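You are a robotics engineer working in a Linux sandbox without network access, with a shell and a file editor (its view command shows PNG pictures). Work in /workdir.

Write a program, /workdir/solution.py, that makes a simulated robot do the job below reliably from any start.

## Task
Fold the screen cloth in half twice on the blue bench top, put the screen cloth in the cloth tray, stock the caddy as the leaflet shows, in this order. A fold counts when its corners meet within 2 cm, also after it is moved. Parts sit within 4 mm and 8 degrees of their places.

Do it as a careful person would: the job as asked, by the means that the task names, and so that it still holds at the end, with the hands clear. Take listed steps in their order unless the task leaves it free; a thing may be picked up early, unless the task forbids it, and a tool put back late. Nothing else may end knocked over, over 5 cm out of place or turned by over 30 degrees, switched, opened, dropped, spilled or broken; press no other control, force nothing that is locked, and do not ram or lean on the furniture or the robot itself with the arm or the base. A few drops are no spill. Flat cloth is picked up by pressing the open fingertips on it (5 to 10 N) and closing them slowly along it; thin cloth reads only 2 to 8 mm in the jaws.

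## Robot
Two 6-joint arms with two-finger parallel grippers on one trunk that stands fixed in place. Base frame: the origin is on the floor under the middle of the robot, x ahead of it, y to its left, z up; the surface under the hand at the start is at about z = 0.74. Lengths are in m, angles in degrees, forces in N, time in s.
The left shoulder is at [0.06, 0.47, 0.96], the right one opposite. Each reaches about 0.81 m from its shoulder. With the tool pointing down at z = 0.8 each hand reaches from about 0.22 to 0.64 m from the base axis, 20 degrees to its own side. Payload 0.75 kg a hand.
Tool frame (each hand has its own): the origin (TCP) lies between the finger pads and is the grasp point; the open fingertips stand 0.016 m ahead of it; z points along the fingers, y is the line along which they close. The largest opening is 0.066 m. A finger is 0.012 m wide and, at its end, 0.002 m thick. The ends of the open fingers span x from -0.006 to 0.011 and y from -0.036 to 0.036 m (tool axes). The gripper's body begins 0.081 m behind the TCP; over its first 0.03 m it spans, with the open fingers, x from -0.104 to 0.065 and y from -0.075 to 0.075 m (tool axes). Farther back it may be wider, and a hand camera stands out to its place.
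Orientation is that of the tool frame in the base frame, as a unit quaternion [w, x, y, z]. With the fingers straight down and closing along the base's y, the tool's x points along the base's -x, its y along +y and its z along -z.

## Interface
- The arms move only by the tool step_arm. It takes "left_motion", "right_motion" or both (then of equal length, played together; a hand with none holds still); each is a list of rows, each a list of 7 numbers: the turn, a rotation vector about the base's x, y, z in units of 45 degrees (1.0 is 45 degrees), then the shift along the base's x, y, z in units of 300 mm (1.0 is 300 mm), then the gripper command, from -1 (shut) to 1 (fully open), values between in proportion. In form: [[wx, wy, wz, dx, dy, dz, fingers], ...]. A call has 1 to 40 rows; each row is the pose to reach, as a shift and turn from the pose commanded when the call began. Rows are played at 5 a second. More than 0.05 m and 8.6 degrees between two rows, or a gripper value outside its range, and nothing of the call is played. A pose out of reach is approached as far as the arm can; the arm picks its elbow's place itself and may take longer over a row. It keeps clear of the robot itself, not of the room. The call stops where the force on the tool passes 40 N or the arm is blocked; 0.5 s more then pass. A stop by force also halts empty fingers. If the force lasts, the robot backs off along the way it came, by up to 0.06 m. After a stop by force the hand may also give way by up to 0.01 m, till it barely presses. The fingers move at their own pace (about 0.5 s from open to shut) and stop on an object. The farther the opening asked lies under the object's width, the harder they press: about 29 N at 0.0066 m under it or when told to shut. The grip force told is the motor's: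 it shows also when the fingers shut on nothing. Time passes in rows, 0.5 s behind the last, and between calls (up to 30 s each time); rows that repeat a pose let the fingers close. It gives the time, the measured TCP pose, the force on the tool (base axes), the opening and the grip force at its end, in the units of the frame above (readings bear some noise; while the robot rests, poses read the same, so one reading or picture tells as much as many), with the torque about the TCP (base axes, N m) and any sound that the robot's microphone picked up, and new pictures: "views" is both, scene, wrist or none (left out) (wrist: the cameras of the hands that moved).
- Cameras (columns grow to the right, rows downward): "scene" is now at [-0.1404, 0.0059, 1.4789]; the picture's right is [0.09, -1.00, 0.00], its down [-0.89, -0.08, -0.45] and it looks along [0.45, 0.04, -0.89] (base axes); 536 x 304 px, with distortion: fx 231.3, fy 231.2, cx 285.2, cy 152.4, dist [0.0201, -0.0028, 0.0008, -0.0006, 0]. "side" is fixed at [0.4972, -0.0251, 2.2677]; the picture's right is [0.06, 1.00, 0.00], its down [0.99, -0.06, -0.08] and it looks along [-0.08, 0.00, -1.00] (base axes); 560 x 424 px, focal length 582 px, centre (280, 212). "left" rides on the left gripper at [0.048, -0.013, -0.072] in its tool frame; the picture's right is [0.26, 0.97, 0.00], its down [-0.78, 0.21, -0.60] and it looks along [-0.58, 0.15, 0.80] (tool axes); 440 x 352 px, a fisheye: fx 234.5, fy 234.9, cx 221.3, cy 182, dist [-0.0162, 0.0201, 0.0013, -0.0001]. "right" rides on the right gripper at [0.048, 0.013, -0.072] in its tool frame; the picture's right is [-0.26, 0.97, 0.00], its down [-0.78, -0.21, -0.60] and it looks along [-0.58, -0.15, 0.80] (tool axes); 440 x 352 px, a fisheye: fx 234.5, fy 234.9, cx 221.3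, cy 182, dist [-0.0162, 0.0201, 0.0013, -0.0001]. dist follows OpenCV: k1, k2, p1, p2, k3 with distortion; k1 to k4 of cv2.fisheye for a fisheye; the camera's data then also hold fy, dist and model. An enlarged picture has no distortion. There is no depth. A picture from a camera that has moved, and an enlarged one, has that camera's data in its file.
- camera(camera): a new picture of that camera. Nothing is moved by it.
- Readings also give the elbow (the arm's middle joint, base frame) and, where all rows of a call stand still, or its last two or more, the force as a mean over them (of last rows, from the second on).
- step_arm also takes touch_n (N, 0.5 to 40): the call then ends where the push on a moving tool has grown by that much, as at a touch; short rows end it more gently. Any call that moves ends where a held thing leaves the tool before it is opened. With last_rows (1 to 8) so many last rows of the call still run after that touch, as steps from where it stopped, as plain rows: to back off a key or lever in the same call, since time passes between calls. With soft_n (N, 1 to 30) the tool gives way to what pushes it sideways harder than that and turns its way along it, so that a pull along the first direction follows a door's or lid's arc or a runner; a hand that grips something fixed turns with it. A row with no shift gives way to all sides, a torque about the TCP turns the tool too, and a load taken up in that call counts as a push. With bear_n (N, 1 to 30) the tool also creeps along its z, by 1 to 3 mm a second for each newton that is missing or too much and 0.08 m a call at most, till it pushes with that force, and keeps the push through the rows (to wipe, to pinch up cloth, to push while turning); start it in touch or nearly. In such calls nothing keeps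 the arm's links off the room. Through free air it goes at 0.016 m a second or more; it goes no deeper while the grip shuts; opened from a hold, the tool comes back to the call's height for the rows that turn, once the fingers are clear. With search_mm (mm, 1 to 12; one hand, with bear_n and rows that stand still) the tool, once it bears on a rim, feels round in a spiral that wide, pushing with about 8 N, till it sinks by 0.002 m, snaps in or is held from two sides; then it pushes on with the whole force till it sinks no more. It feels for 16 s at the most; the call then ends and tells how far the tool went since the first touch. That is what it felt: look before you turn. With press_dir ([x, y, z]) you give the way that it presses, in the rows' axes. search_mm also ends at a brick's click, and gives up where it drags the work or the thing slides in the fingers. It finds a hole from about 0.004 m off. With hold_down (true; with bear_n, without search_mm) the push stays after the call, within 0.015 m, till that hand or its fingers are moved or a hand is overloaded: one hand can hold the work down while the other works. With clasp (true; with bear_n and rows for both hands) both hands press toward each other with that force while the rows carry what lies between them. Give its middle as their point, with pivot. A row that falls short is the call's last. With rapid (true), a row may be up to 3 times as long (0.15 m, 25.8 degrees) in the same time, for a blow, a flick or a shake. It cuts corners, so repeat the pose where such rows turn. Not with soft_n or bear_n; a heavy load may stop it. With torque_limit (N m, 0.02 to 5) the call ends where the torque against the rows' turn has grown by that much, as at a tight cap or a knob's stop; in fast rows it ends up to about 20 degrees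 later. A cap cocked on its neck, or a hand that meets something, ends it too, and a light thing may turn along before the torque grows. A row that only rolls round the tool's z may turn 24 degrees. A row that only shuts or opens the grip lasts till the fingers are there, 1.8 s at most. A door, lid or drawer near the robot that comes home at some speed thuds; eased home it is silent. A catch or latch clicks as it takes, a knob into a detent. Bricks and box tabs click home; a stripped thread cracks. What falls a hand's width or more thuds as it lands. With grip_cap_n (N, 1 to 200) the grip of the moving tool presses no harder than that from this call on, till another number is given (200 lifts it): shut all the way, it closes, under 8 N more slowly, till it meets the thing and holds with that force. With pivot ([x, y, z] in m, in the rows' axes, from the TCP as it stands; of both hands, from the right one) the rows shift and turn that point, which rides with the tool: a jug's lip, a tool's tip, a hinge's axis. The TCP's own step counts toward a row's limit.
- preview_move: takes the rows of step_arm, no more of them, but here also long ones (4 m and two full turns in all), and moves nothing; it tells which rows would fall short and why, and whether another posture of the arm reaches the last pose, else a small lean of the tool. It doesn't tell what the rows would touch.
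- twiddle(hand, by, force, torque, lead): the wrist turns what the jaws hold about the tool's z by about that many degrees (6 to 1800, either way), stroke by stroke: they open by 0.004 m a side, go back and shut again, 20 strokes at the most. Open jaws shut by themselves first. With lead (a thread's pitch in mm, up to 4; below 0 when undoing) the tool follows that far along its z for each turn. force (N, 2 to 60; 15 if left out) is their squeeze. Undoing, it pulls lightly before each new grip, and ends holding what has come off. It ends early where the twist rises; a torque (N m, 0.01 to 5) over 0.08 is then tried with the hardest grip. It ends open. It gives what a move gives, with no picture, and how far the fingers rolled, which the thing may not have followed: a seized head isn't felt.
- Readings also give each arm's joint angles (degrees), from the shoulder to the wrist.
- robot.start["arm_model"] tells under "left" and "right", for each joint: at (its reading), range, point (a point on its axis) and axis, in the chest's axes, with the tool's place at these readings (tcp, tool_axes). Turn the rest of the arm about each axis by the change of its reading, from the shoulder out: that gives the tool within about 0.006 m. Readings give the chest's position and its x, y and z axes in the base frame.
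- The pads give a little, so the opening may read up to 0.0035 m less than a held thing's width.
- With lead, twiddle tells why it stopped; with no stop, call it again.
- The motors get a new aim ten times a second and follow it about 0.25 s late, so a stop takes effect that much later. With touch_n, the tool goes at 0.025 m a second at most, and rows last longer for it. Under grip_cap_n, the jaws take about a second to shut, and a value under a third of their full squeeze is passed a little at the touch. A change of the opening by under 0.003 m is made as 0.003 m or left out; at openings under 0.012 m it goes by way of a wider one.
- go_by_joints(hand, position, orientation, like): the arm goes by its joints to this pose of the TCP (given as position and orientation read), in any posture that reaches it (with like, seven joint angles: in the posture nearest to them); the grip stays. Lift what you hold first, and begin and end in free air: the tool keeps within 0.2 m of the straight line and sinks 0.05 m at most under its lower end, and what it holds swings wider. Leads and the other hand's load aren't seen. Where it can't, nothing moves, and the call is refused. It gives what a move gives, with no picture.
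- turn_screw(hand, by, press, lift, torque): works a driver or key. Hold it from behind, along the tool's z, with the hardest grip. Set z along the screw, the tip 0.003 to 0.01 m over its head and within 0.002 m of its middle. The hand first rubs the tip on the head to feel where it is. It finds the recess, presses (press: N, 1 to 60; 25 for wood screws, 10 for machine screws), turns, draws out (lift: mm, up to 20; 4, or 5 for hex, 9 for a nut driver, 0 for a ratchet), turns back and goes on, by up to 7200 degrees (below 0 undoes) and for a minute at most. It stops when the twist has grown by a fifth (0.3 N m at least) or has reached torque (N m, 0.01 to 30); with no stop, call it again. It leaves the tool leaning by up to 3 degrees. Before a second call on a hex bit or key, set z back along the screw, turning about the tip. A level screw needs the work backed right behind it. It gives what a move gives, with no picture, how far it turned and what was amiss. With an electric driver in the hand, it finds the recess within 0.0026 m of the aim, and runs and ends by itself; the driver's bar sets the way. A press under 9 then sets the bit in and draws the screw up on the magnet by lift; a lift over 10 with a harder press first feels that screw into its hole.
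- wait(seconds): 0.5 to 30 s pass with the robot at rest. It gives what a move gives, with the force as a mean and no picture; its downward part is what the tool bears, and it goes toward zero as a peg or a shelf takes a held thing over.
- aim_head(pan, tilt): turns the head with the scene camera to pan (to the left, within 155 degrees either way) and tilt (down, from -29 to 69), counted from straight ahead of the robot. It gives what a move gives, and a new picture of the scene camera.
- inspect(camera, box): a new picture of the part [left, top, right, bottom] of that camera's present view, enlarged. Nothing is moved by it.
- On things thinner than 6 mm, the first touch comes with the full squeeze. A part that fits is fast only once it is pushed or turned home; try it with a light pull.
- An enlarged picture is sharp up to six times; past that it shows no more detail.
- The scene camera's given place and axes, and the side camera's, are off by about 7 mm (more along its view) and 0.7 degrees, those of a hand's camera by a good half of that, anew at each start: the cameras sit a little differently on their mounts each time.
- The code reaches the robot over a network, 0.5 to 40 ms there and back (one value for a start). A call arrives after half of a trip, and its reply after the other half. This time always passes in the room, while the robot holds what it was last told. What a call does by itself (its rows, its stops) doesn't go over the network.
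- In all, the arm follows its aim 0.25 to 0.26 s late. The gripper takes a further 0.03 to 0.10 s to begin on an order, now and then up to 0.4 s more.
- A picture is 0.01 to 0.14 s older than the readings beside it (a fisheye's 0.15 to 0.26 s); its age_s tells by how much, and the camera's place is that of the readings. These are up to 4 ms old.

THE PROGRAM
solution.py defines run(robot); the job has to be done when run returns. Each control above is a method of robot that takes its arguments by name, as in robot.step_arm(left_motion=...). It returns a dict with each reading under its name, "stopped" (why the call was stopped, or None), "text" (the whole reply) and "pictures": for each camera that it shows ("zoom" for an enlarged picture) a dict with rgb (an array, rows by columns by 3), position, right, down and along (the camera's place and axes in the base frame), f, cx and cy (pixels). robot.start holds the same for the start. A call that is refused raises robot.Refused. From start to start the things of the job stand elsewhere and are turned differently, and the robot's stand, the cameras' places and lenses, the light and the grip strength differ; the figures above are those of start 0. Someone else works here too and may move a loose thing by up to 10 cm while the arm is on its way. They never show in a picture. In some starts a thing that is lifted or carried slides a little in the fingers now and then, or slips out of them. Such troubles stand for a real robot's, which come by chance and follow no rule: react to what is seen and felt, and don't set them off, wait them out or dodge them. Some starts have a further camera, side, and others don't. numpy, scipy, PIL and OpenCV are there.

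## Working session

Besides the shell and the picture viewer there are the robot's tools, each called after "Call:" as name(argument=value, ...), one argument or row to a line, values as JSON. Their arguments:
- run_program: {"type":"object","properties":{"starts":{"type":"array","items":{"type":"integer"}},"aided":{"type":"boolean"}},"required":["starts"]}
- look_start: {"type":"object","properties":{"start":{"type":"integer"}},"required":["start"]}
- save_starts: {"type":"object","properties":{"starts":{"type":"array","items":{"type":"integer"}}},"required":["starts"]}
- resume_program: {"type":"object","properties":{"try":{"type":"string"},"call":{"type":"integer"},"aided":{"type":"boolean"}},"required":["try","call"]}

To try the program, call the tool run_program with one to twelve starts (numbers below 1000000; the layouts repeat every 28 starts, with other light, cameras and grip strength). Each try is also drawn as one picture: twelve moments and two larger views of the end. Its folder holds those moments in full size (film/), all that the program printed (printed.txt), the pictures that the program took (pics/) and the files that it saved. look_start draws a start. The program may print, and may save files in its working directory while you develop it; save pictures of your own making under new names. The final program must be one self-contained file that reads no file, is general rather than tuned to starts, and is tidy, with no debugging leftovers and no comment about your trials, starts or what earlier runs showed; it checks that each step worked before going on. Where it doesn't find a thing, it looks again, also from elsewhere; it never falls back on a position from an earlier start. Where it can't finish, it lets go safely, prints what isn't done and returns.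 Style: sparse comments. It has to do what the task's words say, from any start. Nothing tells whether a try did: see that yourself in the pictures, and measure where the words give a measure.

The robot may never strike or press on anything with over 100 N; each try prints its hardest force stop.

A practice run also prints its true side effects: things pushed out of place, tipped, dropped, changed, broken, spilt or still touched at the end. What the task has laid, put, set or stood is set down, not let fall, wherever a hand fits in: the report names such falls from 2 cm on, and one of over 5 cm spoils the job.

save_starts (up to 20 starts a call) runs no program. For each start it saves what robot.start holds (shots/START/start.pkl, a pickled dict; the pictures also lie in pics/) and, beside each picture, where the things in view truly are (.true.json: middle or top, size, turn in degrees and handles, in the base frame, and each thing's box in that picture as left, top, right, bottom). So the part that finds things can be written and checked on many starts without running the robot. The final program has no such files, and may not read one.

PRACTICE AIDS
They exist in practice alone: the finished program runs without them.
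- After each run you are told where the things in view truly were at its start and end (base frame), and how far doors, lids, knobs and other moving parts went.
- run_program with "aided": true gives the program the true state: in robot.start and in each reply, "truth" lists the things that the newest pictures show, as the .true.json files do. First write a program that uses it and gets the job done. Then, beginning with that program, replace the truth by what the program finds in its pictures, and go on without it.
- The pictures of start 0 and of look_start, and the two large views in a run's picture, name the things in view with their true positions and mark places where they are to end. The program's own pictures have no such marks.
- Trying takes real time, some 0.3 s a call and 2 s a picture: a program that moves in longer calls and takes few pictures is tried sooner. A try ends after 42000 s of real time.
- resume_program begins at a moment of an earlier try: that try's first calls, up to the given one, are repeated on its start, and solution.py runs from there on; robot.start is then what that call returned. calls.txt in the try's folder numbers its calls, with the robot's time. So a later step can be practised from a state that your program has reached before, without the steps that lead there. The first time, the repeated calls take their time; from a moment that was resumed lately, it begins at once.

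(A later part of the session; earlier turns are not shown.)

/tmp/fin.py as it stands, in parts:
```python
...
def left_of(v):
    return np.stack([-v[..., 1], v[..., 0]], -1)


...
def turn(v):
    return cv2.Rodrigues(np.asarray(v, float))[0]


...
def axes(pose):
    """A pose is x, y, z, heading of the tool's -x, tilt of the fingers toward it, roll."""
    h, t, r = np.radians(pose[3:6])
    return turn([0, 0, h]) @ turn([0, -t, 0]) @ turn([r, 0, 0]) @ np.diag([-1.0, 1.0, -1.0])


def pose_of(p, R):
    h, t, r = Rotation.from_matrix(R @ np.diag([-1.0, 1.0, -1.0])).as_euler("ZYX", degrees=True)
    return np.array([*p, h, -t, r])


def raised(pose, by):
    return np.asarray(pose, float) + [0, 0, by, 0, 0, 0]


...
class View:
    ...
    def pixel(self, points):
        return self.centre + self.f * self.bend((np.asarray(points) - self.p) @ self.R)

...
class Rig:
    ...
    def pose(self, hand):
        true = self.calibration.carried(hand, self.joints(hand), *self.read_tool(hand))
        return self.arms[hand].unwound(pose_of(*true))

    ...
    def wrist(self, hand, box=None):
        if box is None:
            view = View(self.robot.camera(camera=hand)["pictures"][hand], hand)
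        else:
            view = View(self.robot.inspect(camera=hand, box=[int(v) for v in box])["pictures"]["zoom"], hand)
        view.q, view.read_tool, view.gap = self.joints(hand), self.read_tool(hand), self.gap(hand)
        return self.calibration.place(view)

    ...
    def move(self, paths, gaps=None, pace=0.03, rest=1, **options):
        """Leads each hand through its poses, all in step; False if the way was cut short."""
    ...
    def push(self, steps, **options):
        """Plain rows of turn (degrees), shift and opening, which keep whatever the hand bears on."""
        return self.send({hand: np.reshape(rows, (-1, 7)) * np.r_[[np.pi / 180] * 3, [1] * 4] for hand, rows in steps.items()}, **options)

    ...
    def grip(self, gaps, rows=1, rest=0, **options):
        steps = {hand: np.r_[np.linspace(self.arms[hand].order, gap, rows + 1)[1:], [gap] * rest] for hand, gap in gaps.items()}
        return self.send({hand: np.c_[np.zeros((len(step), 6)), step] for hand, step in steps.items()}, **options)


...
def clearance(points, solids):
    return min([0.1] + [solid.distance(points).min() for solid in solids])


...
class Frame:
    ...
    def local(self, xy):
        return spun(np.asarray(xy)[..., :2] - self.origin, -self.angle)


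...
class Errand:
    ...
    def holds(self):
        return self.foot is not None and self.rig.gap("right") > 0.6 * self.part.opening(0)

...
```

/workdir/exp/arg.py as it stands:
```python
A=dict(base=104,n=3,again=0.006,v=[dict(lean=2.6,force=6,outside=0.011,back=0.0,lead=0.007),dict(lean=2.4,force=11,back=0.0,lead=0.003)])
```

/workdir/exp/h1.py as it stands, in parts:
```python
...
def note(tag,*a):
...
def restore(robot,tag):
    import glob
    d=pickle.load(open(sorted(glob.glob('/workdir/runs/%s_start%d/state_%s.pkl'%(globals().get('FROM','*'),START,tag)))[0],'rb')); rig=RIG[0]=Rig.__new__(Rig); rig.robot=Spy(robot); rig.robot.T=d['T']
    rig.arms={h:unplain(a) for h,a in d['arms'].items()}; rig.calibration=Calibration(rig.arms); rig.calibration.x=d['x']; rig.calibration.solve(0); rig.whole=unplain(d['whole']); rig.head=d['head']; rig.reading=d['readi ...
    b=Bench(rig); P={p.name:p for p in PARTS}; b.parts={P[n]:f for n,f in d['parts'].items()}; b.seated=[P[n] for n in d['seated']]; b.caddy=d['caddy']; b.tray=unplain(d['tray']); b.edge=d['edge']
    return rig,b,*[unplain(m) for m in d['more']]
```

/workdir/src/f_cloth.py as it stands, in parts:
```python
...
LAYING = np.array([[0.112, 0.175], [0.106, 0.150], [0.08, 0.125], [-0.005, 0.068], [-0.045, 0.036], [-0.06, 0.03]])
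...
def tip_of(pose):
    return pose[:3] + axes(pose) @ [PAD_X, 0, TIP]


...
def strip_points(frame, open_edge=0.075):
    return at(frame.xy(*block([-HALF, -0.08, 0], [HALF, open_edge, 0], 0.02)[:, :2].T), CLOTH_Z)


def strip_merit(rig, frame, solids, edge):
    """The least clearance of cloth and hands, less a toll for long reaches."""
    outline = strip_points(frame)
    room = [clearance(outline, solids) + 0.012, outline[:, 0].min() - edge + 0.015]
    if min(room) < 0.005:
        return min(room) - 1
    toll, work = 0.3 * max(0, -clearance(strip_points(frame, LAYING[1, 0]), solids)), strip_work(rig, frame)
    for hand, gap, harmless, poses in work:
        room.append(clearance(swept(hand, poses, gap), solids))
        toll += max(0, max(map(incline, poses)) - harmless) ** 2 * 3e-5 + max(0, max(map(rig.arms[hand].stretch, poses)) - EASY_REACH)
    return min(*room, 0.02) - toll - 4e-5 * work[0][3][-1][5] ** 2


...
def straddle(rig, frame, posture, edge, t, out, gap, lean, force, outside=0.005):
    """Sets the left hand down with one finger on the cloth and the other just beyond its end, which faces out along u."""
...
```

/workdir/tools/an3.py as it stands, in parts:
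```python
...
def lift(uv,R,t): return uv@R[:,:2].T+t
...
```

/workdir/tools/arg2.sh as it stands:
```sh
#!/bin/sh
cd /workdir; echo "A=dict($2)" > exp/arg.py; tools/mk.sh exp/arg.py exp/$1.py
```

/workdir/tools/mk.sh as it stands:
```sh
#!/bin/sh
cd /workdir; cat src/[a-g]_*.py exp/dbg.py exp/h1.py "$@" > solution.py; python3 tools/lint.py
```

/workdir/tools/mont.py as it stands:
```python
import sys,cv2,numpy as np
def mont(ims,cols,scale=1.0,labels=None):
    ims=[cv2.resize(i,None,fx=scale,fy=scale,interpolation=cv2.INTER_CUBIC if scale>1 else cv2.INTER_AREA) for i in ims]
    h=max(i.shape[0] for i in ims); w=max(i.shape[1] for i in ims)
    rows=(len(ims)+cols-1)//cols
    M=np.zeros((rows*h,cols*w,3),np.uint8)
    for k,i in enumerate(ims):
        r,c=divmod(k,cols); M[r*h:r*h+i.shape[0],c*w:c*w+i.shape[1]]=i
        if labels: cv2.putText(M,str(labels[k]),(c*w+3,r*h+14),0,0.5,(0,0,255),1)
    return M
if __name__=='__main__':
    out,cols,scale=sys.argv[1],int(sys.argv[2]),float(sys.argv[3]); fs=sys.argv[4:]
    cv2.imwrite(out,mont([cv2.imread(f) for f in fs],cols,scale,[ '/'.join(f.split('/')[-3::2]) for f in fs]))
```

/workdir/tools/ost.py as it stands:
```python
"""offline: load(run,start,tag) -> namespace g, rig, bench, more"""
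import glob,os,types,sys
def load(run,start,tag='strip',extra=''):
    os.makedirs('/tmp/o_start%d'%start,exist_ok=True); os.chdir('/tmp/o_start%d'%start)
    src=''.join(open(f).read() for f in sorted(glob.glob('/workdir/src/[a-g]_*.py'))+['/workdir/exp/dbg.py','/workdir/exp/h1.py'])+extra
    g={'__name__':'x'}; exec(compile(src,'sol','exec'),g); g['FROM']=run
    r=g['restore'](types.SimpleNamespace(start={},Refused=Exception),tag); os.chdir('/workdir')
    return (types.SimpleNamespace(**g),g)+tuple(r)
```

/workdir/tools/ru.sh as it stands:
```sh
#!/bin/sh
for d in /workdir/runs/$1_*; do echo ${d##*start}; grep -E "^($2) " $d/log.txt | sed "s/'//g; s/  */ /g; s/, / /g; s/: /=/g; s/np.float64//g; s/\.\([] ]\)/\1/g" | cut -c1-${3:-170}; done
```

```bash
cd /workdir; for d in runs/{081,084}_*; do echo "${d##*/} $(grep -m1 '^C f1' $d/log.txt | cut -d' ' -f4-9) $(grep -E '^N closed' $d/log.txt | cut -d' ' -f4 | tr '\n' ' ') $(grep -m1 '^C take' $d/log.txt | cut -d' ' -f7-9,15-)"; done; python3 tools/mont.py v/m1.png 3 0.95 runs/107_start198/t_c.png runs/108_start200/t_c.png runs/105_start200/t_c.png runs/107_start198/t_l.png runs/108_start200/t_l.png runs/105_start200/t_l.png
```

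```text
081_start142 (5 7 1) (4 4 2) 11.0  (35 16 78) 11.0 26.9
081_start144 (13 5 1) (11 31 0) 2.2 5.0  (-11 12 0) 3.6 90.0
081_start145 (4 6 1) (2 1 2) 6.8  (-3 -0 21) 5.2 68.0
081_start146 (5 6 1) (3 9 0) 6.5  (-7 4 5) 4.1 90.0
081_start152 (4 7 1) (4 8 2) 8.4  (-8 3 6) 4.8 35.7
081_start153 (25 2 0) (24 43 0) 2.3 2.7 2.7 1.9  
081_start154 (8 7 2) (7 8 2) 3.2 2.9 4.8  (-0 -2 4) 4.4 60.3
081_start158 (3 6 1) (3 2 2) 8.6  (1 2 10) 4.0 52.0
081_start161 (4 4 2) (4 9 2) 5.5  (-7 6 7) 5.1 84.0
081_start165 (1 9 1) (-52 47 4)  
081_start167 (4 4 2) (2 3 2) 5.9  (-7 0 9) 4.3 45.7
081_start179 (2 9 0) (1 4 2) 3.4 3.6  (-0 -1 9) 3.6 47.1
084_start193 (7 6 2) (5 3 2) 9.7  (41 10 74) 10.0 45.7
084_start198 (5 6 1) (5 7 0) 9.6  (36 10 74) 10.0 26.9
084_start200 (3 5 1) (1 2 2) 10.8  (34 12 74) 10.8 90.0
084_start207 (3 7 1) (1 3 1) 9.2  (-1 1 8) 8.5 47.1
084_start209 (2 8 0) (3 2 1) 5.6  (-8 0 6) 5.2 24.5
084_start221 (9 4 2) (31 -6 2) 2.5  (8 -5 1) 2.2 34.0
```

View /workdir/v/m1.png

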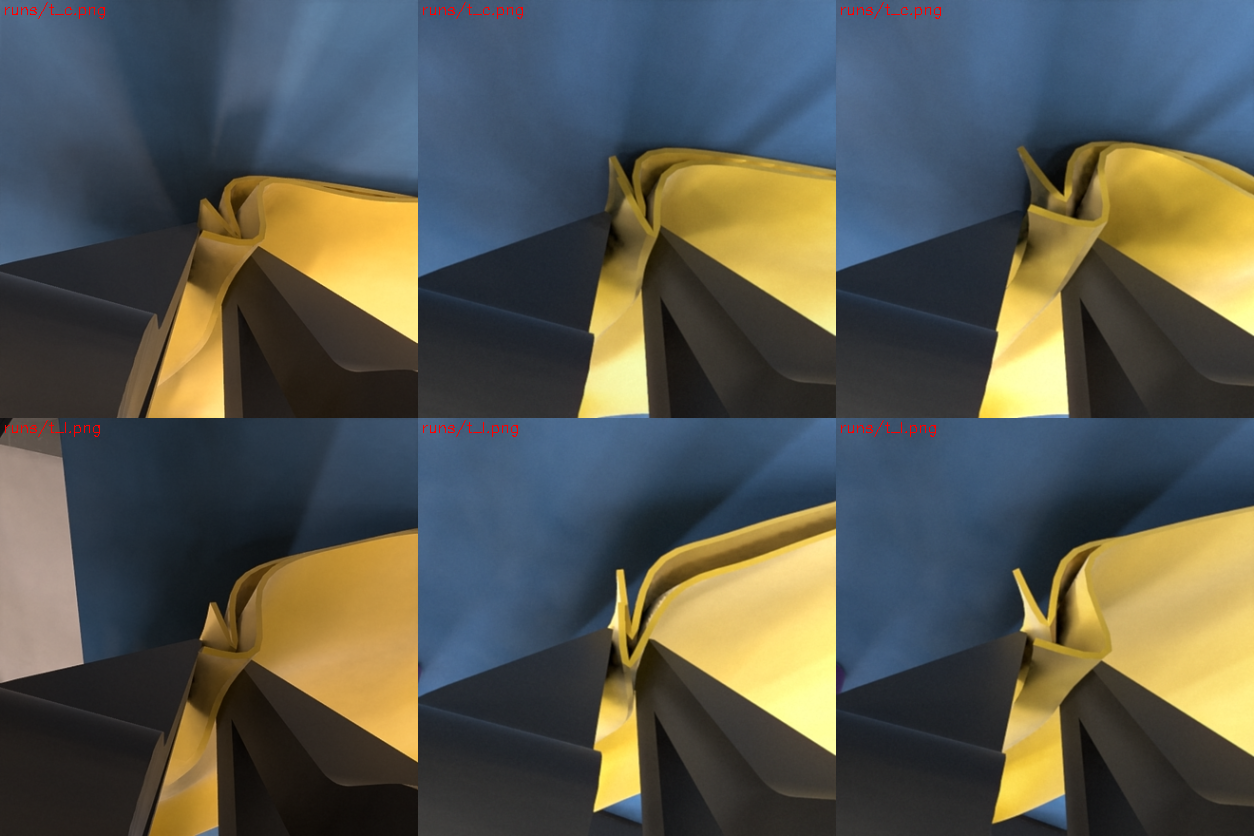

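```bash
cd /workdir; python3 - <<'E'
import re
p='src/f_cloth.py'; s=open(p).read()
s=s.replace("clearance(strip_points(frame, LAYING[1, 0]), solids)","clearance(strip_points(frame, LAYING[0, 0] + 0.02), solids)")
open(p,'w').write(s)
E
cat > exp/e55.py <<'E'
FROM='113'
RUN=int(os.getcwd().split('/')[-1].split('_')[0])
if 'v' in A: A=dict(A,**A['v'][((RUN-A['base'])//A.get('n',3))%len(A['v'])])
def tips(rig,tag):
    v=rig.wrist('left'); p=v.pixel(tip_of(rig.pose('left'))); h=75
    z=rig.wrist('left',[p[0]-h*1.25,p[1]-h*1.1,p[0]+h*1.25,p[1]+h*.9]); cv2.imwrite('t_%s.png'%tag,z.rgb[...,::-1].astype(np.uint8))
def run(robot):
    rig,bench,frame,corner=restore(robot,'strip'); gap=A.get('gap',0.044); G=[]
    def g(t): G.append('%s %.1f'%(t,rig.gap('left')*1000)); return rig.gap('left')>0.007
    straddle(rig, frame, open_corner, corner[0], corner[1] - A.get('inset',0.022), -1, gap, A.get('lean',2.5), A.get('force',9),A.get('outside',0.007))
    steps=[]; way=frame.u
    for part in np.r_[np.linspace(0.1, 1, 10), 1, 1]:
        late=np.clip((part-0.4)/0.5,0,1); tip=at(-left_of(way),0)*A.get('ramp',0)*late
        steps.append([*tip, *(at(way*(gap/2*part+A.get('lead',0.004)*min(1,3*part))+frame.v*A.get('slide',0)*late,0)+np.cross(np.radians(tip),TIP*UP)), gap*(1-part)])
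    if not rig.push({"left": steps}, grip_cap_n=A.get('cap',20)): rig.grip({"left": 0.0}, rest=2)
    jam=g('closed'); tips(rig,'c')
    for r in A.get('fix',''):
        if not jam: break
        if r=='s':
            t0=frame.local(tip_of(rig.pose('left')))
            rig.push({'left':[[0,0,0,*frame.v*0.002*k,0,0] for k in range(1,7)]},grip_cap_n=4); G.append('moved %.1f'%(1000*(frame.local(tip_of(rig.pose('left')))-t0)[1]))
            rig.grip({'left':0.0},rest=2,grip_cap_n=200)
        if r=='w':
            g0=rig.gap('left'); rig.push({'left':[[0,0,0,*way*-0.009*k,0,g0+0.018*k] for k in (0.33,0.67,1,1)]}); rig.push({'left':[[0,0,0,*way*0.012*k,0,(g0+0.018)*(1-k)] for k in (0.5,1,1,1)]},grip_cap_n=200)
        if r=='a': rig.grip({'left':rig.gap('left')+0.006},rest=1); rig.grip({'left':0.0},rest=2,grip_cap_n=200)
        jam=g(r); tips(rig,r)
    P={h:rig.pose(h) for h in HANDS}
    rig.move({h:[p+[*frame.u*0.005,0.025 if h=='left' else 0.017,0,0,0],p+[*frame.u*-0.04,0.055 if h=='left' else 0.047,0,0,0]] for h,p in P.items()},pace=0.01); tips(rig,'l'); g('up')
    note('cloth',frame,'take',*G)
E
tools/arg2.sh e55 "fix='swa'"; grep SAVE runs/113_start3{37,39,40,43,47}/log.txt | grep strip
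```

```text
runs/113_start337/log.txt:SAVE strip 59
runs/113_start339/log.txt:SAVE strip 63
runs/113_start340/log.txt:SAVE strip 87
runs/113_start343/log.txt:SAVE strip 66
runs/113_start347/log.txt:SAVE strip 62
```

Call:
resume_program(
  try="113_start340",
  call=87,
  aided=true,
)

```text
start 340: the program ran to its end; ended at 180 s after 25 calls; force stops 0; side effects: cs cloth is still touched; picture: runs/114_start340/film.png
truly, at the start (base frame, m): screen cloth middle [0.408, 0.162, 0.741], its own corners [[0.249, 0.301, 0.741], [0.268, 0.004, 0.741], [0.566, 0.028, 0.742], [0.545, 0.316, 0.741]], 100% lying open; blue bench top top [0.535, 0.125, 0.74], turned -90.0 degrees; cloth tray inside top [0.385, 0.46, 0.744], turned -90.0 degrees; cleaning caddy middle [0.465, -0.237, 0.754], turned -92.0 degrees; solvent bottle middle [0.212, -0.112, 0.793], turned -21.0 degrees; screen spray middle [0.48, -0.032, 0.794], turned -90.0 degrees; finger cot tube middle [0.293, -0.414, 0.775], turned 147.0 degrees; air blower middle [0.338, -0.203, 0.794], turned -84.0 degrees; swab tube middle [0.289, -0.329, 0.783], turned 60.0 degrees; lens brush middle [0.314, -0.14, 0.78], turned -93.0 degrees; inspection torch middle [0.256, -0.038, 0.782], turned 156.0 degrees; sticker tub middle [0.225, -0.371, 0.769], turned -43.0 degrees; cloth tray middle [0.385, 0.46, 0.752], turned -90.0 degrees
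truly, at the end (base frame, m): screen cloth middle [0.387, 0.085, 0.753], its own corners [[0.488, 0.212, 0.742], [0.257, 0.097, 0.816], [0.229, 0.073, 0.741], [0.493, 0.204, 0.741]], 50% lying open; blue bench top top [0.535, 0.125, 0.74], turned -90.0 degrees; cloth tray inside top [0.385, 0.46, 0.744], turned -90.0 degrees; cleaning caddy middle [0.465, -0.237, 0.754], turned -92.0 degrees; solvent bottle middle [0.212, -0.112, 0.793], turned -21.0 degrees; screen spray middle [0.574, -0.401, 0.794], turned -128.0 degrees; finger cot tube middle [0.293, -0.414, 0.775], turned 147.0 degrees; air blower middle [0.338, -0.203, 0.794], turned -84.0 degrees; swab tube middle [0.289, -0.329, 0.783], turned 60.0 degrees; lens brush middle [0.314, -0.14, 0.78], turned -93.0 degrees; inspection torch middle [0.256, -0.038, 0.782], turned 156.0 degrees; sticker tub middle [0.225, -0.371, 0.769], turned -43.0 degrees; leaflet middle [0.702, -0.089, 0.873], turned -78.0 degrees; cloth tray middle [0.385, 0.46, 0.752], turned -90.0 degrees
```

Call:
resume_program(
  try="113_start343",
  call=66,
  aided=true,
)

```text
start 343: the program ran to its end; ended at 136 s after 25 calls; force stops 0; side effects: cs cloth is still touched; picture: runs/115_start343/film.png
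truly, at the start (base frame, m): screen cloth middle [0.418, 0.014, 0.741], its own corners [[0.25, 0.142, 0.741], [0.289, -0.153, 0.741], [0.584, -0.109, 0.742], [0.545, 0.177, 0.741]], 100% lying open; blue bench top top [0.535, -0.025, 0.74], turned -90.0 degrees; cloth tray inside top [0.385, 0.31, 0.744], turned -90.0 degrees; cleaning caddy middle [0.491, -0.402, 0.754], turned -100.0 degrees; solvent bottle middle [0.251, -0.336, 0.793], turned -157.0 degrees; screen spray middle [0.341, -0.402, 0.794], turned 72.0 degrees; finger cot tube middle [0.331, -0.223, 0.775], turned -139.0 degrees; air blower middle [0.351, -0.326, 0.794], turned -103.0 degrees; swab tube middle [0.206, -0.4, 0.783], turned 161.0 degrees; lens brush middle [0.498, -0.223, 0.78], turned -71.0 degrees; inspection torch middle [0.243, -0.488, 0.782], turned -122.0 degrees; sticker tub middle [0.27, -0.187, 0.769], turned 3.0 degrees; cloth tray middle [0.385, 0.31, 0.752], turned -90.0 degrees; leaflet middle [0.755, -0.314, 0.873], turned -88.0 degrees
truly, at the end (base frame, m): screen cloth middle [0.361, 0.086, 0.759], its own corners [[0.51, 0.146, 0.741], [0.259, 0.156, 0.804], [0.26, 0.154, 0.797], [0.492, 0.128, 0.741]], 46% lying open; blue bench top top [0.535, -0.025, 0.74], turned -90.0 degrees; cloth tray inside top [0.385, 0.31, 0.744], turned -90.0 degrees; cleaning caddy middle [0.491, -0.402, 0.754], turned -100.0 degrees; solvent bottle middle [0.251, -0.336, 0.793], turned -157.0 degrees; screen spray middle [0.341, -0.402, 0.794], turned 72.0 degrees; finger cot tube middle [0.331, -0.223, 0.775], turned -139.0 degrees; air blower middle [0.351, -0.326, 0.794], turned -103.0 degrees; swab tube middle [0.206, -0.4, 0.783], turned 161.0 degrees; lens brush middle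 [0.498, -0.223, 0.78], turned -71.0 degrees; inspection torch middle [0.243, -0.488, 0.782], turned -122.0 degrees; sticker tub middle [0.27, -0.187, 0.769], turned 3.0 degrees; cloth tray middle [0.385, 0.31, 0.752], turned -90.0 degrees
```

Call:
resume_program(
  try="113_start347",
  call=62,
  aided=true,
)

```text
start 347: the program ran to its end; ended at 126 s after 21 calls; force stops 0; side effects: cs cloth is still touched; picture: runs/116_start347/film.png
truly, at the start (base frame, m): screen cloth middle [0.395, 0.195, 0.741], its own corners [[0.235, 0.333, 0.741], [0.256, 0.036, 0.741], [0.554, 0.062, 0.742], [0.531, 0.35, 0.741]], 100% lying open; blue bench top top [0.535, 0.175, 0.74], turned -90.0 degrees; cloth tray inside top [0.385, 0.51, 0.744], turned -90.0 degrees; cleaning caddy middle [0.422, -0.049, 0.754], turned -177.0 degrees; solvent bottle middle [0.464, -0.297, 0.793], turned -41.0 degrees; screen spray middle [0.249, -0.109, 0.794], turned -102.0 degrees; finger cot tube middle [0.285, -0.393, 0.775], turned -169.0 degrees; air blower middle [0.25, -0.183, 0.794], turned -151.0 degrees; swab tube middle [0.261, -0.28, 0.783], turned -174.0 degrees; lens brush middle [0.224, -0.006, 0.78], turned 94.0 degrees; inspection torch middle [0.389, -0.315, 0.782], turned -103.0 degrees; sticker tub middle [0.361, -0.199, 0.769], turned 160.0 degrees; cloth tray middle [0.385, 0.51, 0.752], turned -90.0 degrees
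truly, at the end (base frame, m): screen cloth middle [0.36, 0.131, 0.756], its own corners [[0.502, 0.209, 0.741], [0.25, 0.187, 0.802], [0.25, 0.187, 0.798], [0.502, 0.2, 0.741]], 46% lying open; blue bench top top [0.535, 0.175, 0.74], turned -90.0 degrees; cloth tray inside top [0.385, 0.51, 0.744], turned -90.0 degrees; cleaning caddy middle [0.422, -0.049, 0.754], turned -177.0 degrees; solvent bottle middle [0.464, -0.297, 0.793], turned -41.0 degrees; screen spray middle [0.249, -0.109, 0.794], turned -102.0 degrees; finger cot tube middle [0.285, -0.393, 0.775], turned -169.0 degrees; air blower middle [0.25, -0.183, 0.794], turned -151.0 degrees; swab tube middle [0.261, -0.28, 0.783], turned -174.0 degrees; lens brush middle [0.224, -0.006, 0.78], turned 94.0 degrees; inspection torch middle [0.389, -0.315, 0.782], turned -103.0 degrees; sticker tub middle [0.361, -0.199, 0.769], turned 160.0 degrees; cloth tray middle [0.385, 0.51, 0.752], turned -90.0 degrees
```

```bash
cd /workdir; for r in 114 115 116; do tools/ru.sh $r 'C|STOP|N land' 220; done
```

```text
340
N land #6 [-8.9 5.3] None 3.5 2.4
C take #24 (-1 9 1) (36 10 75) c3,c2 (98 53) (-196 49) closed 10.7 moved 5.4 s 9.6 w 9.9 a 10.1 up 10.1
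343
N land #6 [-6.4 2.3] None 3.6 3.0
C take #24 (17 19 0) (-1 2 7) c3,c2 (82 48) (-152 60) closed 8.8 moved 3.0 s 8.8 w 8.6 a 7.8 up 6.0
347
N land #6 [-7.9 2.3] None 4.5 2.6
C take #20 (0 9 0) (-0 -1 4) c3,c2 (96 60) (-156 61) closed 9.0 moved 4.0 s 8.5 w 6.3 up 3.7
```

```bash
cd /workdir; python3 tools/mont.py v/m1.png 4 0.72 runs/114_start340/t_{c,s,w,l}.png runs/115_start343/t_{c,s,w,l}.png runs/116_start347/t_{c,s,w,l}.png
```

```text
(no output)
```

View /workdir/v/m1.png

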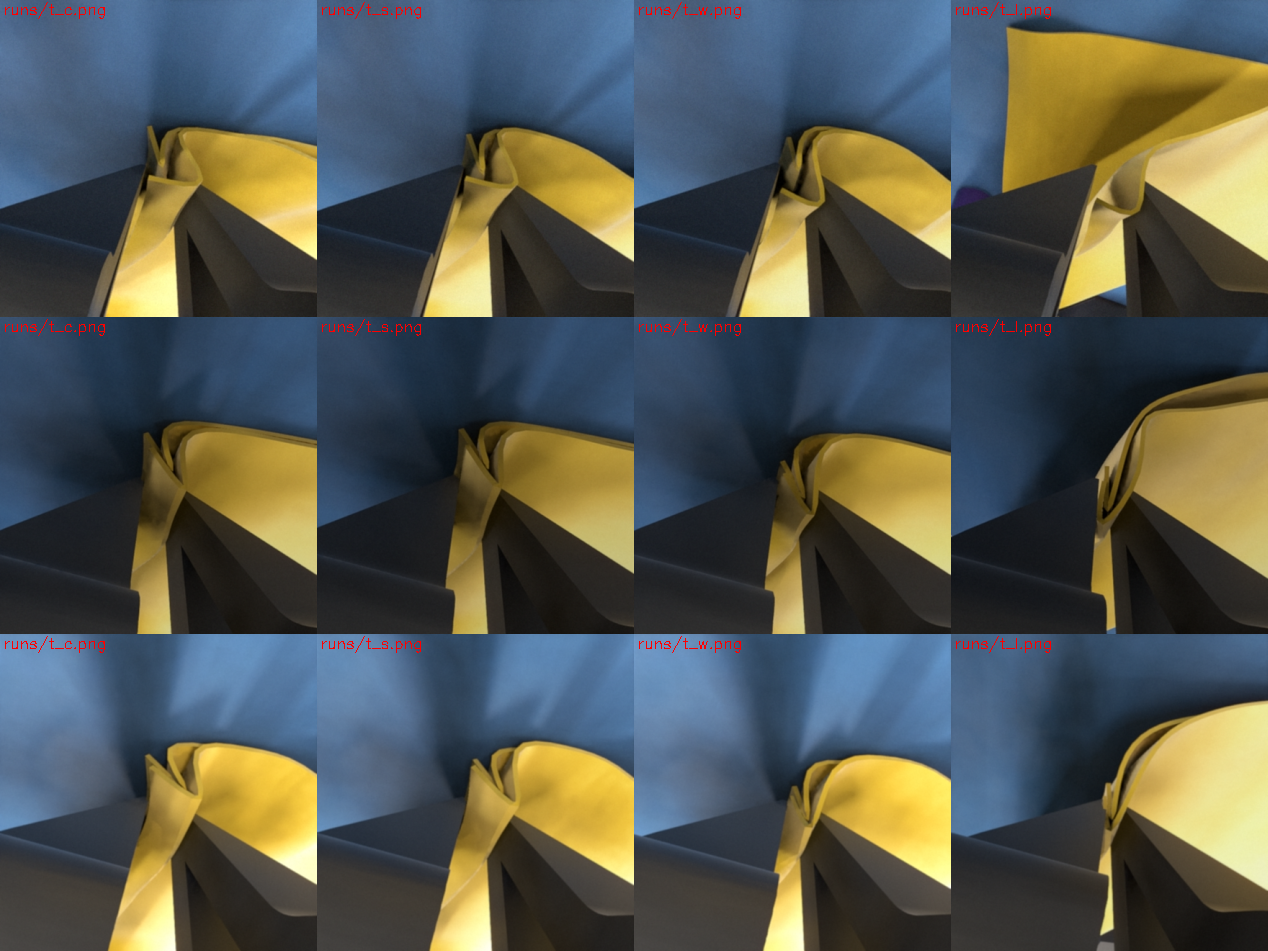

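```bash
cd /workdir; tools/arg2.sh e55 "fix='',base=117,n=3,v=[dict(gap=0.04,outside=0.007,lean=1.9,force=11,lead=0.003),dict(gap=0.044,outside=0.007,lean=1.6,force=11,lead=0.003)]"
```

```text
(no output)
```

Call:
resume_program(
  try="113_start340",
  call=87,
  aided=true,
)

```text
start 340: the program ran to its end; ended at 169 s after 13 calls; force stops 0; side effects: cs cloth is still touched; picture: runs/117_start340/film.png
truly, at the start (base frame, m): screen cloth middle [0.408, 0.162, 0.741], its own corners [[0.249, 0.301, 0.741], [0.268, 0.004, 0.741], [0.566, 0.028, 0.742], [0.545, 0.316, 0.741]], 100% lying open; blue bench top top [0.535, 0.125, 0.74], turned -90.0 degrees; cloth tray inside top [0.385, 0.46, 0.744], turned -90.0 degrees; cleaning caddy middle [0.465, -0.237, 0.754], turned -92.0 degrees; solvent bottle middle [0.212, -0.112, 0.793], turned -21.0 degrees; screen spray middle [0.48, -0.032, 0.794], turned -90.0 degrees; finger cot tube middle [0.293, -0.414, 0.775], turned 147.0 degrees; air blower middle [0.338, -0.203, 0.794], turned -84.0 degrees; swab tube middle [0.289, -0.329, 0.783], turned 60.0 degrees; lens brush middle [0.314, -0.14, 0.78], turned -93.0 degrees; inspection torch middle [0.256, -0.038, 0.782], turned 156.0 degrees; sticker tub middle [0.225, -0.371, 0.769], turned -43.0 degrees; cloth tray middle [0.385, 0.46, 0.752], turned -90.0 degrees
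truly, at the end (base frame, m): screen cloth middle [0.384, 0.086, 0.754], its own corners [[0.481, 0.217, 0.742], [0.247, 0.092, 0.815], [0.223, 0.07, 0.741], [0.486, 0.209, 0.741]], 50% lying open; blue bench top top [0.535, 0.125, 0.74], turned -90.0 degrees; cloth tray inside top [0.385, 0.46, 0.744], turned -90.0 degrees; cleaning caddy middle [0.465, -0.237, 0.754], turned -92.0 degrees; solvent bottle middle [0.212, -0.112, 0.793], turned -21.0 degrees; screen spray middle [0.574, -0.401, 0.794], turned -128.0 degrees; finger cot tube middle [0.293, -0.414, 0.775], turned 147.0 degrees; air blower middle [0.338, -0.203, 0.794], turned -84.0 degrees; swab tube middle [0.289, -0.329, 0.783], turned 60.0 degrees; lens brush middle [0.314, -0.14, 0.78], turned -93.0 degrees; inspection torch middle [0.256, -0.038, 0.782], turned 156.0 degrees; sticker tub middle [0.225, -0.371, 0.769], turned -43.0 degrees; leaflet middle [0.702, -0.089, 0.873], turned -78.0 degrees; cloth tray middle [0.385, 0.46, 0.752], turned -90.0 degrees
```

Call:
resume_program(
  try="113_start343",
  call=66,
  aided=true,
)

```text
start 343: the program ran to its end; ended at 123 s after 13 calls; force stops 0; side effects: cs cloth is still touched; picture: runs/118_start343/film.png
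truly, at the start (base frame, m): screen cloth middle [0.418, 0.014, 0.741], its own corners [[0.25, 0.142, 0.741], [0.289, -0.153, 0.741], [0.584, -0.109, 0.742], [0.545, 0.177, 0.741]], 100% lying open; blue bench top top [0.535, -0.025, 0.74], turned -90.0 degrees; cloth tray inside top [0.385, 0.31, 0.744], turned -90.0 degrees; cleaning caddy middle [0.491, -0.402, 0.754], turned -100.0 degrees; solvent bottle middle [0.251, -0.336, 0.793], turned -157.0 degrees; screen spray middle [0.341, -0.402, 0.794], turned 72.0 degrees; finger cot tube middle [0.331, -0.223, 0.775], turned -139.0 degrees; air blower middle [0.351, -0.326, 0.794], turned -103.0 degrees; swab tube middle [0.206, -0.4, 0.783], turned 161.0 degrees; lens brush middle [0.498, -0.223, 0.78], turned -71.0 degrees; inspection torch middle [0.243, -0.488, 0.782], turned -122.0 degrees; sticker tub middle [0.27, -0.187, 0.769], turned 3.0 degrees; cloth tray middle [0.385, 0.31, 0.752], turned -90.0 degrees; leaflet middle [0.755, -0.314, 0.873], turned -88.0 degrees
truly, at the end (base frame, m): screen cloth middle [0.362, 0.077, 0.755], its own corners [[0.512, 0.137, 0.741], [0.248, 0.155, 0.812], [0.217, 0.138, 0.741], [0.495, 0.12, 0.741]], 49% lying open; blue bench top top [0.535, -0.025, 0.74], turned -90.0 degrees; cloth tray inside top [0.385, 0.31, 0.744], turned -90.0 degrees; cleaning caddy middle [0.491, -0.402, 0.754], turned -100.0 degrees; solvent bottle middle [0.251, -0.336, 0.793], turned -157.0 degrees; screen spray middle [0.341, -0.402, 0.794], turned 72.0 degrees; finger cot tube middle [0.331, -0.223, 0.775], turned -139.0 degrees; air blower middle [0.351, -0.326, 0.794], turned -103.0 degrees; swab tube middle [0.206, -0.4, 0.783], turned 161.0 degrees; lens brush middle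 [0.498, -0.223, 0.78], turned -71.0 degrees; inspection torch middle [0.243, -0.488, 0.782], turned -122.0 degrees; sticker tub middle [0.27, -0.187, 0.769], turned 3.0 degrees; cloth tray middle [0.385, 0.31, 0.752], turned -90.0 degrees
```

Call:
resume_program(
  try="113_start347",
  call=62,
  aided=true,
)

```text
start 347: the program ran to its end; ended at 121 s after 14 calls; force stops 0; side effects: cs cloth is still touched; picture: runs/119_start347/film.png
truly, at the start (base frame, m): screen cloth middle [0.395, 0.195, 0.741], its own corners [[0.235, 0.333, 0.741], [0.256, 0.036, 0.741], [0.554, 0.062, 0.742], [0.531, 0.35, 0.741]], 100% lying open; blue bench top top [0.535, 0.175, 0.74], turned -90.0 degrees; cloth tray inside top [0.385, 0.51, 0.744], turned -90.0 degrees; cleaning caddy middle [0.422, -0.049, 0.754], turned -177.0 degrees; solvent bottle middle [0.464, -0.297, 0.793], turned -41.0 degrees; screen spray middle [0.249, -0.109, 0.794], turned -102.0 degrees; finger cot tube middle [0.285, -0.393, 0.775], turned -169.0 degrees; air blower middle [0.25, -0.183, 0.794], turned -151.0 degrees; swab tube middle [0.261, -0.28, 0.783], turned -174.0 degrees; lens brush middle [0.224, -0.006, 0.78], turned 94.0 degrees; inspection torch middle [0.389, -0.315, 0.782], turned -103.0 degrees; sticker tub middle [0.361, -0.199, 0.769], turned 160.0 degrees; cloth tray middle [0.385, 0.51, 0.752], turned -90.0 degrees
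truly, at the end (base frame, m): screen cloth middle [0.353, 0.14, 0.756], its own corners [[0.485, 0.233, 0.741], [0.242, 0.182, 0.802], [0.242, 0.184, 0.797], [0.488, 0.222, 0.741]], 46% lying open; blue bench top top [0.535, 0.175, 0.74], turned -90.0 degrees; cloth tray inside top [0.385, 0.51, 0.744], turned -90.0 degrees; cleaning caddy middle [0.422, -0.049, 0.754], turned -177.0 degrees; solvent bottle middle [0.464, -0.297, 0.793], turned -41.0 degrees; screen spray middle [0.249, -0.109, 0.794], turned -102.0 degrees; finger cot tube middle [0.285, -0.393, 0.775], turned -169.0 degrees; air blower middle [0.25, -0.183, 0.794], turned -151.0 degrees; swab tube middle [0.261, -0.28, 0.783], turned -174.0 degrees; lens brush middle [0.224, -0.006, 0.78], turned 94.0 degrees; inspection torch middle [0.389, -0.315, 0.782], turned -103.0 degrees; sticker tub middle [0.361, -0.199, 0.769], turned 160.0 degrees; cloth tray middle [0.385, 0.51, 0.752], turned -90.0 degrees
```

Call:
resume_program(
  try="113_start340",
  call=87,
  aided=true,
)

```text
start 340: the program ran to its end; ended at 169 s after 14 calls; force stops 0; side effects: cs cloth is still touched; picture: runs/120_start340/film.png
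truly, at the start (base frame, m): screen cloth middle [0.408, 0.162, 0.741], its own corners [[0.249, 0.301, 0.741], [0.268, 0.004, 0.741], [0.566, 0.028, 0.742], [0.545, 0.316, 0.741]], 100% lying open; blue bench top top [0.535, 0.125, 0.74], turned -90.0 degrees; cloth tray inside top [0.385, 0.46, 0.744], turned -90.0 degrees; cleaning caddy middle [0.465, -0.237, 0.754], turned -92.0 degrees; solvent bottle middle [0.212, -0.112, 0.793], turned -21.0 degrees; screen spray middle [0.48, -0.032, 0.794], turned -90.0 degrees; finger cot tube middle [0.293, -0.414, 0.775], turned 147.0 degrees; air blower middle [0.338, -0.203, 0.794], turned -84.0 degrees; swab tube middle [0.289, -0.329, 0.783], turned 60.0 degrees; lens brush middle [0.314, -0.14, 0.78], turned -93.0 degrees; inspection torch middle [0.256, -0.038, 0.782], turned 156.0 degrees; sticker tub middle [0.225, -0.371, 0.769], turned -43.0 degrees; cloth tray middle [0.385, 0.46, 0.752], turned -90.0 degrees
truly, at the end (base frame, m): screen cloth middle [0.386, 0.085, 0.754], its own corners [[0.483, 0.216, 0.742], [0.25, 0.092, 0.813], [0.225, 0.071, 0.741], [0.488, 0.207, 0.741]], 50% lying open; blue bench top top [0.535, 0.125, 0.74], turned -90.0 degrees; cloth tray inside top [0.385, 0.46, 0.744], turned -90.0 degrees; cleaning caddy middle [0.465, -0.237, 0.754], turned -92.0 degrees; solvent bottle middle [0.212, -0.112, 0.793], turned -21.0 degrees; screen spray middle [0.574, -0.401, 0.794], turned -128.0 degrees; finger cot tube middle [0.293, -0.414, 0.775], turned 147.0 degrees; air blower middle [0.338, -0.203, 0.794], turned -84.0 degrees; swab tube middle [0.289, -0.329, 0.783], turned 60.0 degrees; lens brush middle [0.314, -0.14, 0.78], turned -93.0 degrees; inspection torch middle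 [0.256, -0.038, 0.782], turned 156.0 degrees; sticker tub middle [0.225, -0.371, 0.769], turned -43.0 degrees; leaflet middle [0.702, -0.089, 0.873], turned -78.0 degrees; cloth tray middle [0.385, 0.46, 0.752], turned -90.0 degrees
```

Call:
resume_program(
  try="113_start343",
  call=66,
  aided=true,
)

```text
start 343: the program ran to its end; ended at 123 s after 13 calls; force stops 0; side effects: cs cloth is still touched; picture: runs/121_start343/film.png
truly, at the start (base frame, m): screen cloth middle [0.418, 0.014, 0.741], its own corners [[0.25, 0.142, 0.741], [0.289, -0.153, 0.741], [0.584, -0.109, 0.742], [0.545, 0.177, 0.741]], 100% lying open; blue bench top top [0.535, -0.025, 0.74], turned -90.0 degrees; cloth tray inside top [0.385, 0.31, 0.744], turned -90.0 degrees; cleaning caddy middle [0.491, -0.402, 0.754], turned -100.0 degrees; solvent bottle middle [0.251, -0.336, 0.793], turned -157.0 degrees; screen spray middle [0.341, -0.402, 0.794], turned 72.0 degrees; finger cot tube middle [0.331, -0.223, 0.775], turned -139.0 degrees; air blower middle [0.351, -0.326, 0.794], turned -103.0 degrees; swab tube middle [0.206, -0.4, 0.783], turned 161.0 degrees; lens brush middle [0.498, -0.223, 0.78], turned -71.0 degrees; inspection torch middle [0.243, -0.488, 0.782], turned -122.0 degrees; sticker tub middle [0.27, -0.187, 0.769], turned 3.0 degrees; cloth tray middle [0.385, 0.31, 0.752], turned -90.0 degrees; leaflet middle [0.755, -0.314, 0.873], turned -88.0 degrees
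truly, at the end (base frame, m): screen cloth middle [0.364, 0.075, 0.755], its own corners [[0.515, 0.132, 0.741], [0.252, 0.154, 0.815], [0.221, 0.139, 0.741], [0.497, 0.115, 0.741]], 49% lying open; blue bench top top [0.535, -0.025, 0.74], turned -90.0 degrees; cloth tray inside top [0.385, 0.31, 0.744], turned -90.0 degrees; cleaning caddy middle [0.491, -0.402, 0.754], turned -100.0 degrees; solvent bottle middle [0.251, -0.336, 0.793], turned -157.0 degrees; screen spray middle [0.341, -0.402, 0.794], turned 72.0 degrees; finger cot tube middle [0.331, -0.223, 0.775], turned -139.0 degrees; air blower middle [0.351, -0.326, 0.794], turned -103.0 degrees; swab tube middle [0.206, -0.4, 0.783], turned 161.0 degrees; lens brush middle [0.498, -0.223, 0.78], turned -71.0 degrees; inspection torch middle [0.243, -0.488, 0.782], turned -122.0 degrees; sticker tub middle [0.27, -0.187, 0.769], turned 3.0 degrees; cloth tray middle [0.385, 0.31, 0.752], turned -90.0 degrees
```

Call:
resume_program(
  try="113_start347",
  call=62,
  aided=true,
)

```text
start 347: the program ran to its end; ended at 121 s after 14 calls; force stops 0; side effects: cs cloth is still touched; picture: runs/122_start347/film.png
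truly, at the start (base frame, m): screen cloth middle [0.395, 0.195, 0.741], its own corners [[0.235, 0.333, 0.741], [0.256, 0.036, 0.741], [0.554, 0.062, 0.742], [0.531, 0.35, 0.741]], 100% lying open; blue bench top top [0.535, 0.175, 0.74], turned -90.0 degrees; cloth tray inside top [0.385, 0.51, 0.744], turned -90.0 degrees; cleaning caddy middle [0.422, -0.049, 0.754], turned -177.0 degrees; solvent bottle middle [0.464, -0.297, 0.793], turned -41.0 degrees; screen spray middle [0.249, -0.109, 0.794], turned -102.0 degrees; finger cot tube middle [0.285, -0.393, 0.775], turned -169.0 degrees; air blower middle [0.25, -0.183, 0.794], turned -151.0 degrees; swab tube middle [0.261, -0.28, 0.783], turned -174.0 degrees; lens brush middle [0.224, -0.006, 0.78], turned 94.0 degrees; inspection torch middle [0.389, -0.315, 0.782], turned -103.0 degrees; sticker tub middle [0.361, -0.199, 0.769], turned 160.0 degrees; cloth tray middle [0.385, 0.51, 0.752], turned -90.0 degrees
truly, at the end (base frame, m): screen cloth middle [0.355, 0.138, 0.756], its own corners [[0.489, 0.23, 0.741], [0.244, 0.184, 0.804], [0.244, 0.187, 0.797], [0.49, 0.22, 0.741]], 46% lying open; blue bench top top [0.535, 0.175, 0.74], turned -90.0 degrees; cloth tray inside top [0.385, 0.51, 0.744], turned -90.0 degrees; cleaning caddy middle [0.422, -0.049, 0.754], turned -177.0 degrees; solvent bottle middle [0.464, -0.297, 0.793], turned -41.0 degrees; screen spray middle [0.249, -0.109, 0.794], turned -102.0 degrees; finger cot tube middle [0.285, -0.393, 0.775], turned -169.0 degrees; air blower middle [0.25, -0.183, 0.794], turned -151.0 degrees; swab tube middle [0.261, -0.28, 0.783], turned -174.0 degrees; lens brush middle [0.224, -0.006, 0.78], turned 94.0 degrees; inspection torch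 middle [0.389, -0.315, 0.782], turned -103.0 degrees; sticker tub middle [0.361, -0.199, 0.769], turned 160.0 degrees; cloth tray middle [0.385, 0.51, 0.752], turned -90.0 degrees
```

```bash
cd /workdir; for r in 117 118 119 120 121 122; do tools/ru.sh $r 'C|STOP|N land' 220 | tr '\n' ' '; echo; done; python3 tools/mont.py v/m1.png 3 0.72 runs/11[789]_*/t_c.png runs/12[012]_*/t_c.png
```

```text
340 N land #6 [-8 3.8] -7.1 3.7 2.0 C take #12 (-1 9 1) (31 9 74) c3,c2 (94 60) (-203 49) closed 10.4 up 10.7 
343 N land #6 [-6.4 3 ] None 4.0 2.3 C take #12 (16 18 0) (30 19 71) c3,c2 (85 40) (-194 41) closed 10.7 up 10.9 
347 N land #7 [-6.3 2.7] None 4.3 2.3 C take #13 (-2 11 0) (-0 -2 5) c3,c2 (84 83) (-164 57) closed 8.0 up 4.0 
340 N land #7 [-7.8 4.2] -7.6 3.6 1.9 C take #13 (-1 10 1) (32 8 72) c3,c2 (95 58) (-201 49) closed 10.7 up 11.0 
343 N land #6 [-6 3.3] None 3.7 2.1 C take #12 (17 18 0) (30 17 74) c3,c2 (87 35) (-190 42) closed 11.2 up 11.2 
347 N land #7 [-6.6 3.1] None 4.4 2.0 C take #13 (-0 10 0) (-0 -3 7) c3,c2 (85 80) (-162 60) closed 8.0 up 4.0 
```

View /workdir/v/m1.png

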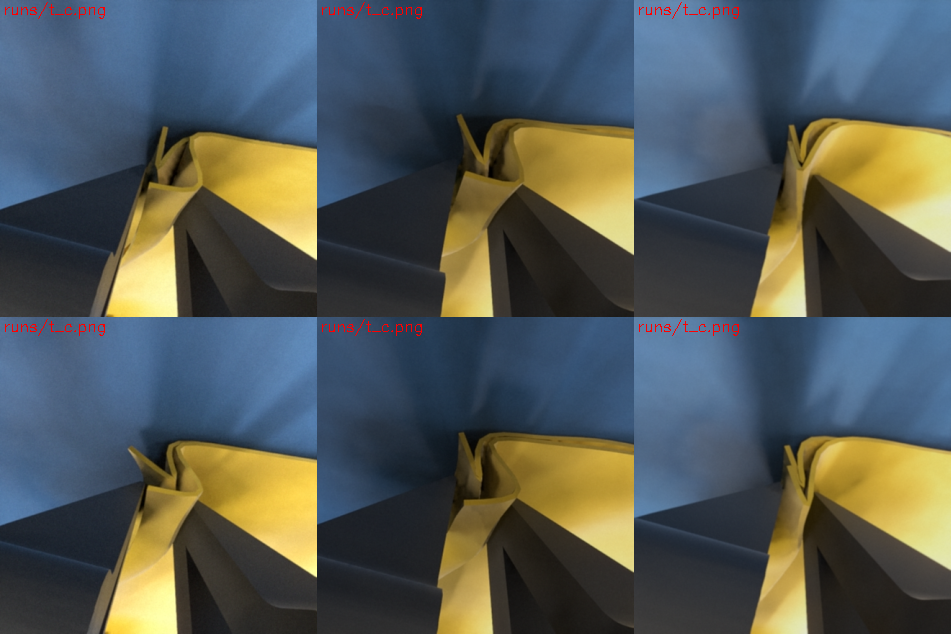

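```bash
cd /workdir; python3 - <<'E'
p='exp/e55.py'; s=open(p).read()
s=s.replace("        if r=='a':","""        if r in 'TU':
            p0=rig.pose('left'); s0,t0=frame.local(tip_of(p0)); g0=rig.gap('left'); L=A.get('tilt',-30)
            rig.grip({'left':g0+0.007},rest=1); G.append('open %.1f'%(rig.gap('left')*1000))
            def tl(L,z):
                R=turn(at(-left_of(way),0)*np.radians(L))@axes(p0); return pose_of(tip_of(p0)+UP*z-R@[PAD_X,0,TIP],R)
            rig.move({'left':[tl(L*k,abs(np.sin(np.radians(L*k)))*0.007) for k in (0.33,0.67,1)]},pace=0.004); tips(rig,'t')
            rig.grip({'left':0.0},rows=3,rest=2,grip_cap_n=200); G.append('tilted %.1f'%(rig.gap('left')*1000))
            rig.move({'left':[tl(L*k,0.004) for k in (0.5,0)]},pace=0.004)
        if r in 'DE':
            p0=rig.pose('left'); g0=rig.gap('left')
            rig.grip({'left':g0+0.006},rest=1); rig.move({'left':raised(p0,A.get('up',0.007))},pace=0.003); G.append('up %.1f'%((rig.pose('left')-p0)[2]*1000))
            rig.grip({'left':0.0},rest=1,grip_cap_n=A.get('light',8)); tips(rig,'t'+r); rig.move({'left':raised(p0,-0.002)},pace=0.003); G.append('down %.1f'%((rig.pose('left')-p0)[2]*1000))
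            rig.grip({'left':0.0},rest=2,grip_cap_n=200)
        if r=='a':""")
s=s.replace("frame.v*A.get('slide',0)*late,0)","frame.v*A.get('slide',0)*late,A.get('rise',0)*np.clip((part-0.35)/0.3,0,1))")
open(p,'w').write(s)
E
tools/arg2.sh e55 "base=123,n=2,v=[dict(fix='T',lean=1.9),dict(fix='DE',lean=1.9),dict(rise=0.016)]"
```

```text
(no output)
```

Call:
resume_program(
  try="113_start340",
  call=87,
  aided=true,
)

```text
start 340: the program ran to its end; ended at 180 s after 23 calls; force stops 0; side effects: cs cloth is still touched; picture: runs/123_start340/film.png
truly, at the start (base frame, m): screen cloth middle [0.408, 0.162, 0.741], its own corners [[0.249, 0.301, 0.741], [0.268, 0.004, 0.741], [0.566, 0.028, 0.742], [0.545, 0.316, 0.741]], 100% lying open; blue bench top top [0.535, 0.125, 0.74], turned -90.0 degrees; cloth tray inside top [0.385, 0.46, 0.744], turned -90.0 degrees; cleaning caddy middle [0.465, -0.237, 0.754], turned -92.0 degrees; solvent bottle middle [0.212, -0.112, 0.793], turned -21.0 degrees; screen spray middle [0.48, -0.032, 0.794], turned -90.0 degrees; finger cot tube middle [0.293, -0.414, 0.775], turned 147.0 degrees; air blower middle [0.338, -0.203, 0.794], turned -84.0 degrees; swab tube middle [0.289, -0.329, 0.783], turned 60.0 degrees; lens brush middle [0.314, -0.14, 0.78], turned -93.0 degrees; inspection torch middle [0.256, -0.038, 0.782], turned 156.0 degrees; sticker tub middle [0.225, -0.371, 0.769], turned -43.0 degrees; cloth tray middle [0.385, 0.46, 0.752], turned -90.0 degrees
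truly, at the end (base frame, m): screen cloth middle [0.385, 0.085, 0.753], its own corners [[0.484, 0.215, 0.742], [0.251, 0.094, 0.817], [0.226, 0.073, 0.741], [0.488, 0.206, 0.741]], 50% lying open; blue bench top top [0.535, 0.125, 0.74], turned -90.0 degrees; cloth tray inside top [0.385, 0.46, 0.744], turned -90.0 degrees; cleaning caddy middle [0.465, -0.237, 0.754], turned -92.0 degrees; solvent bottle middle [0.212, -0.112, 0.793], turned -21.0 degrees; screen spray middle [0.574, -0.401, 0.794], turned -128.0 degrees; finger cot tube middle [0.293, -0.414, 0.775], turned 147.0 degrees; air blower middle [0.338, -0.203, 0.794], turned -84.0 degrees; swab tube middle [0.289, -0.329, 0.783], turned 60.0 degrees; lens brush middle [0.314, -0.14, 0.78], turned -93.0 degrees; inspection torch middle [0.256, -0.038, 0.782], turned 156.0 degrees; sticker tub middle [0.225, -0.371, 0.769], turned -43.0 degrees; leaflet middle [0.702, -0.089, 0.873], turned -78.0 degrees; cloth tray middle [0.385, 0.46, 0.752], turned -90.0 degrees
```

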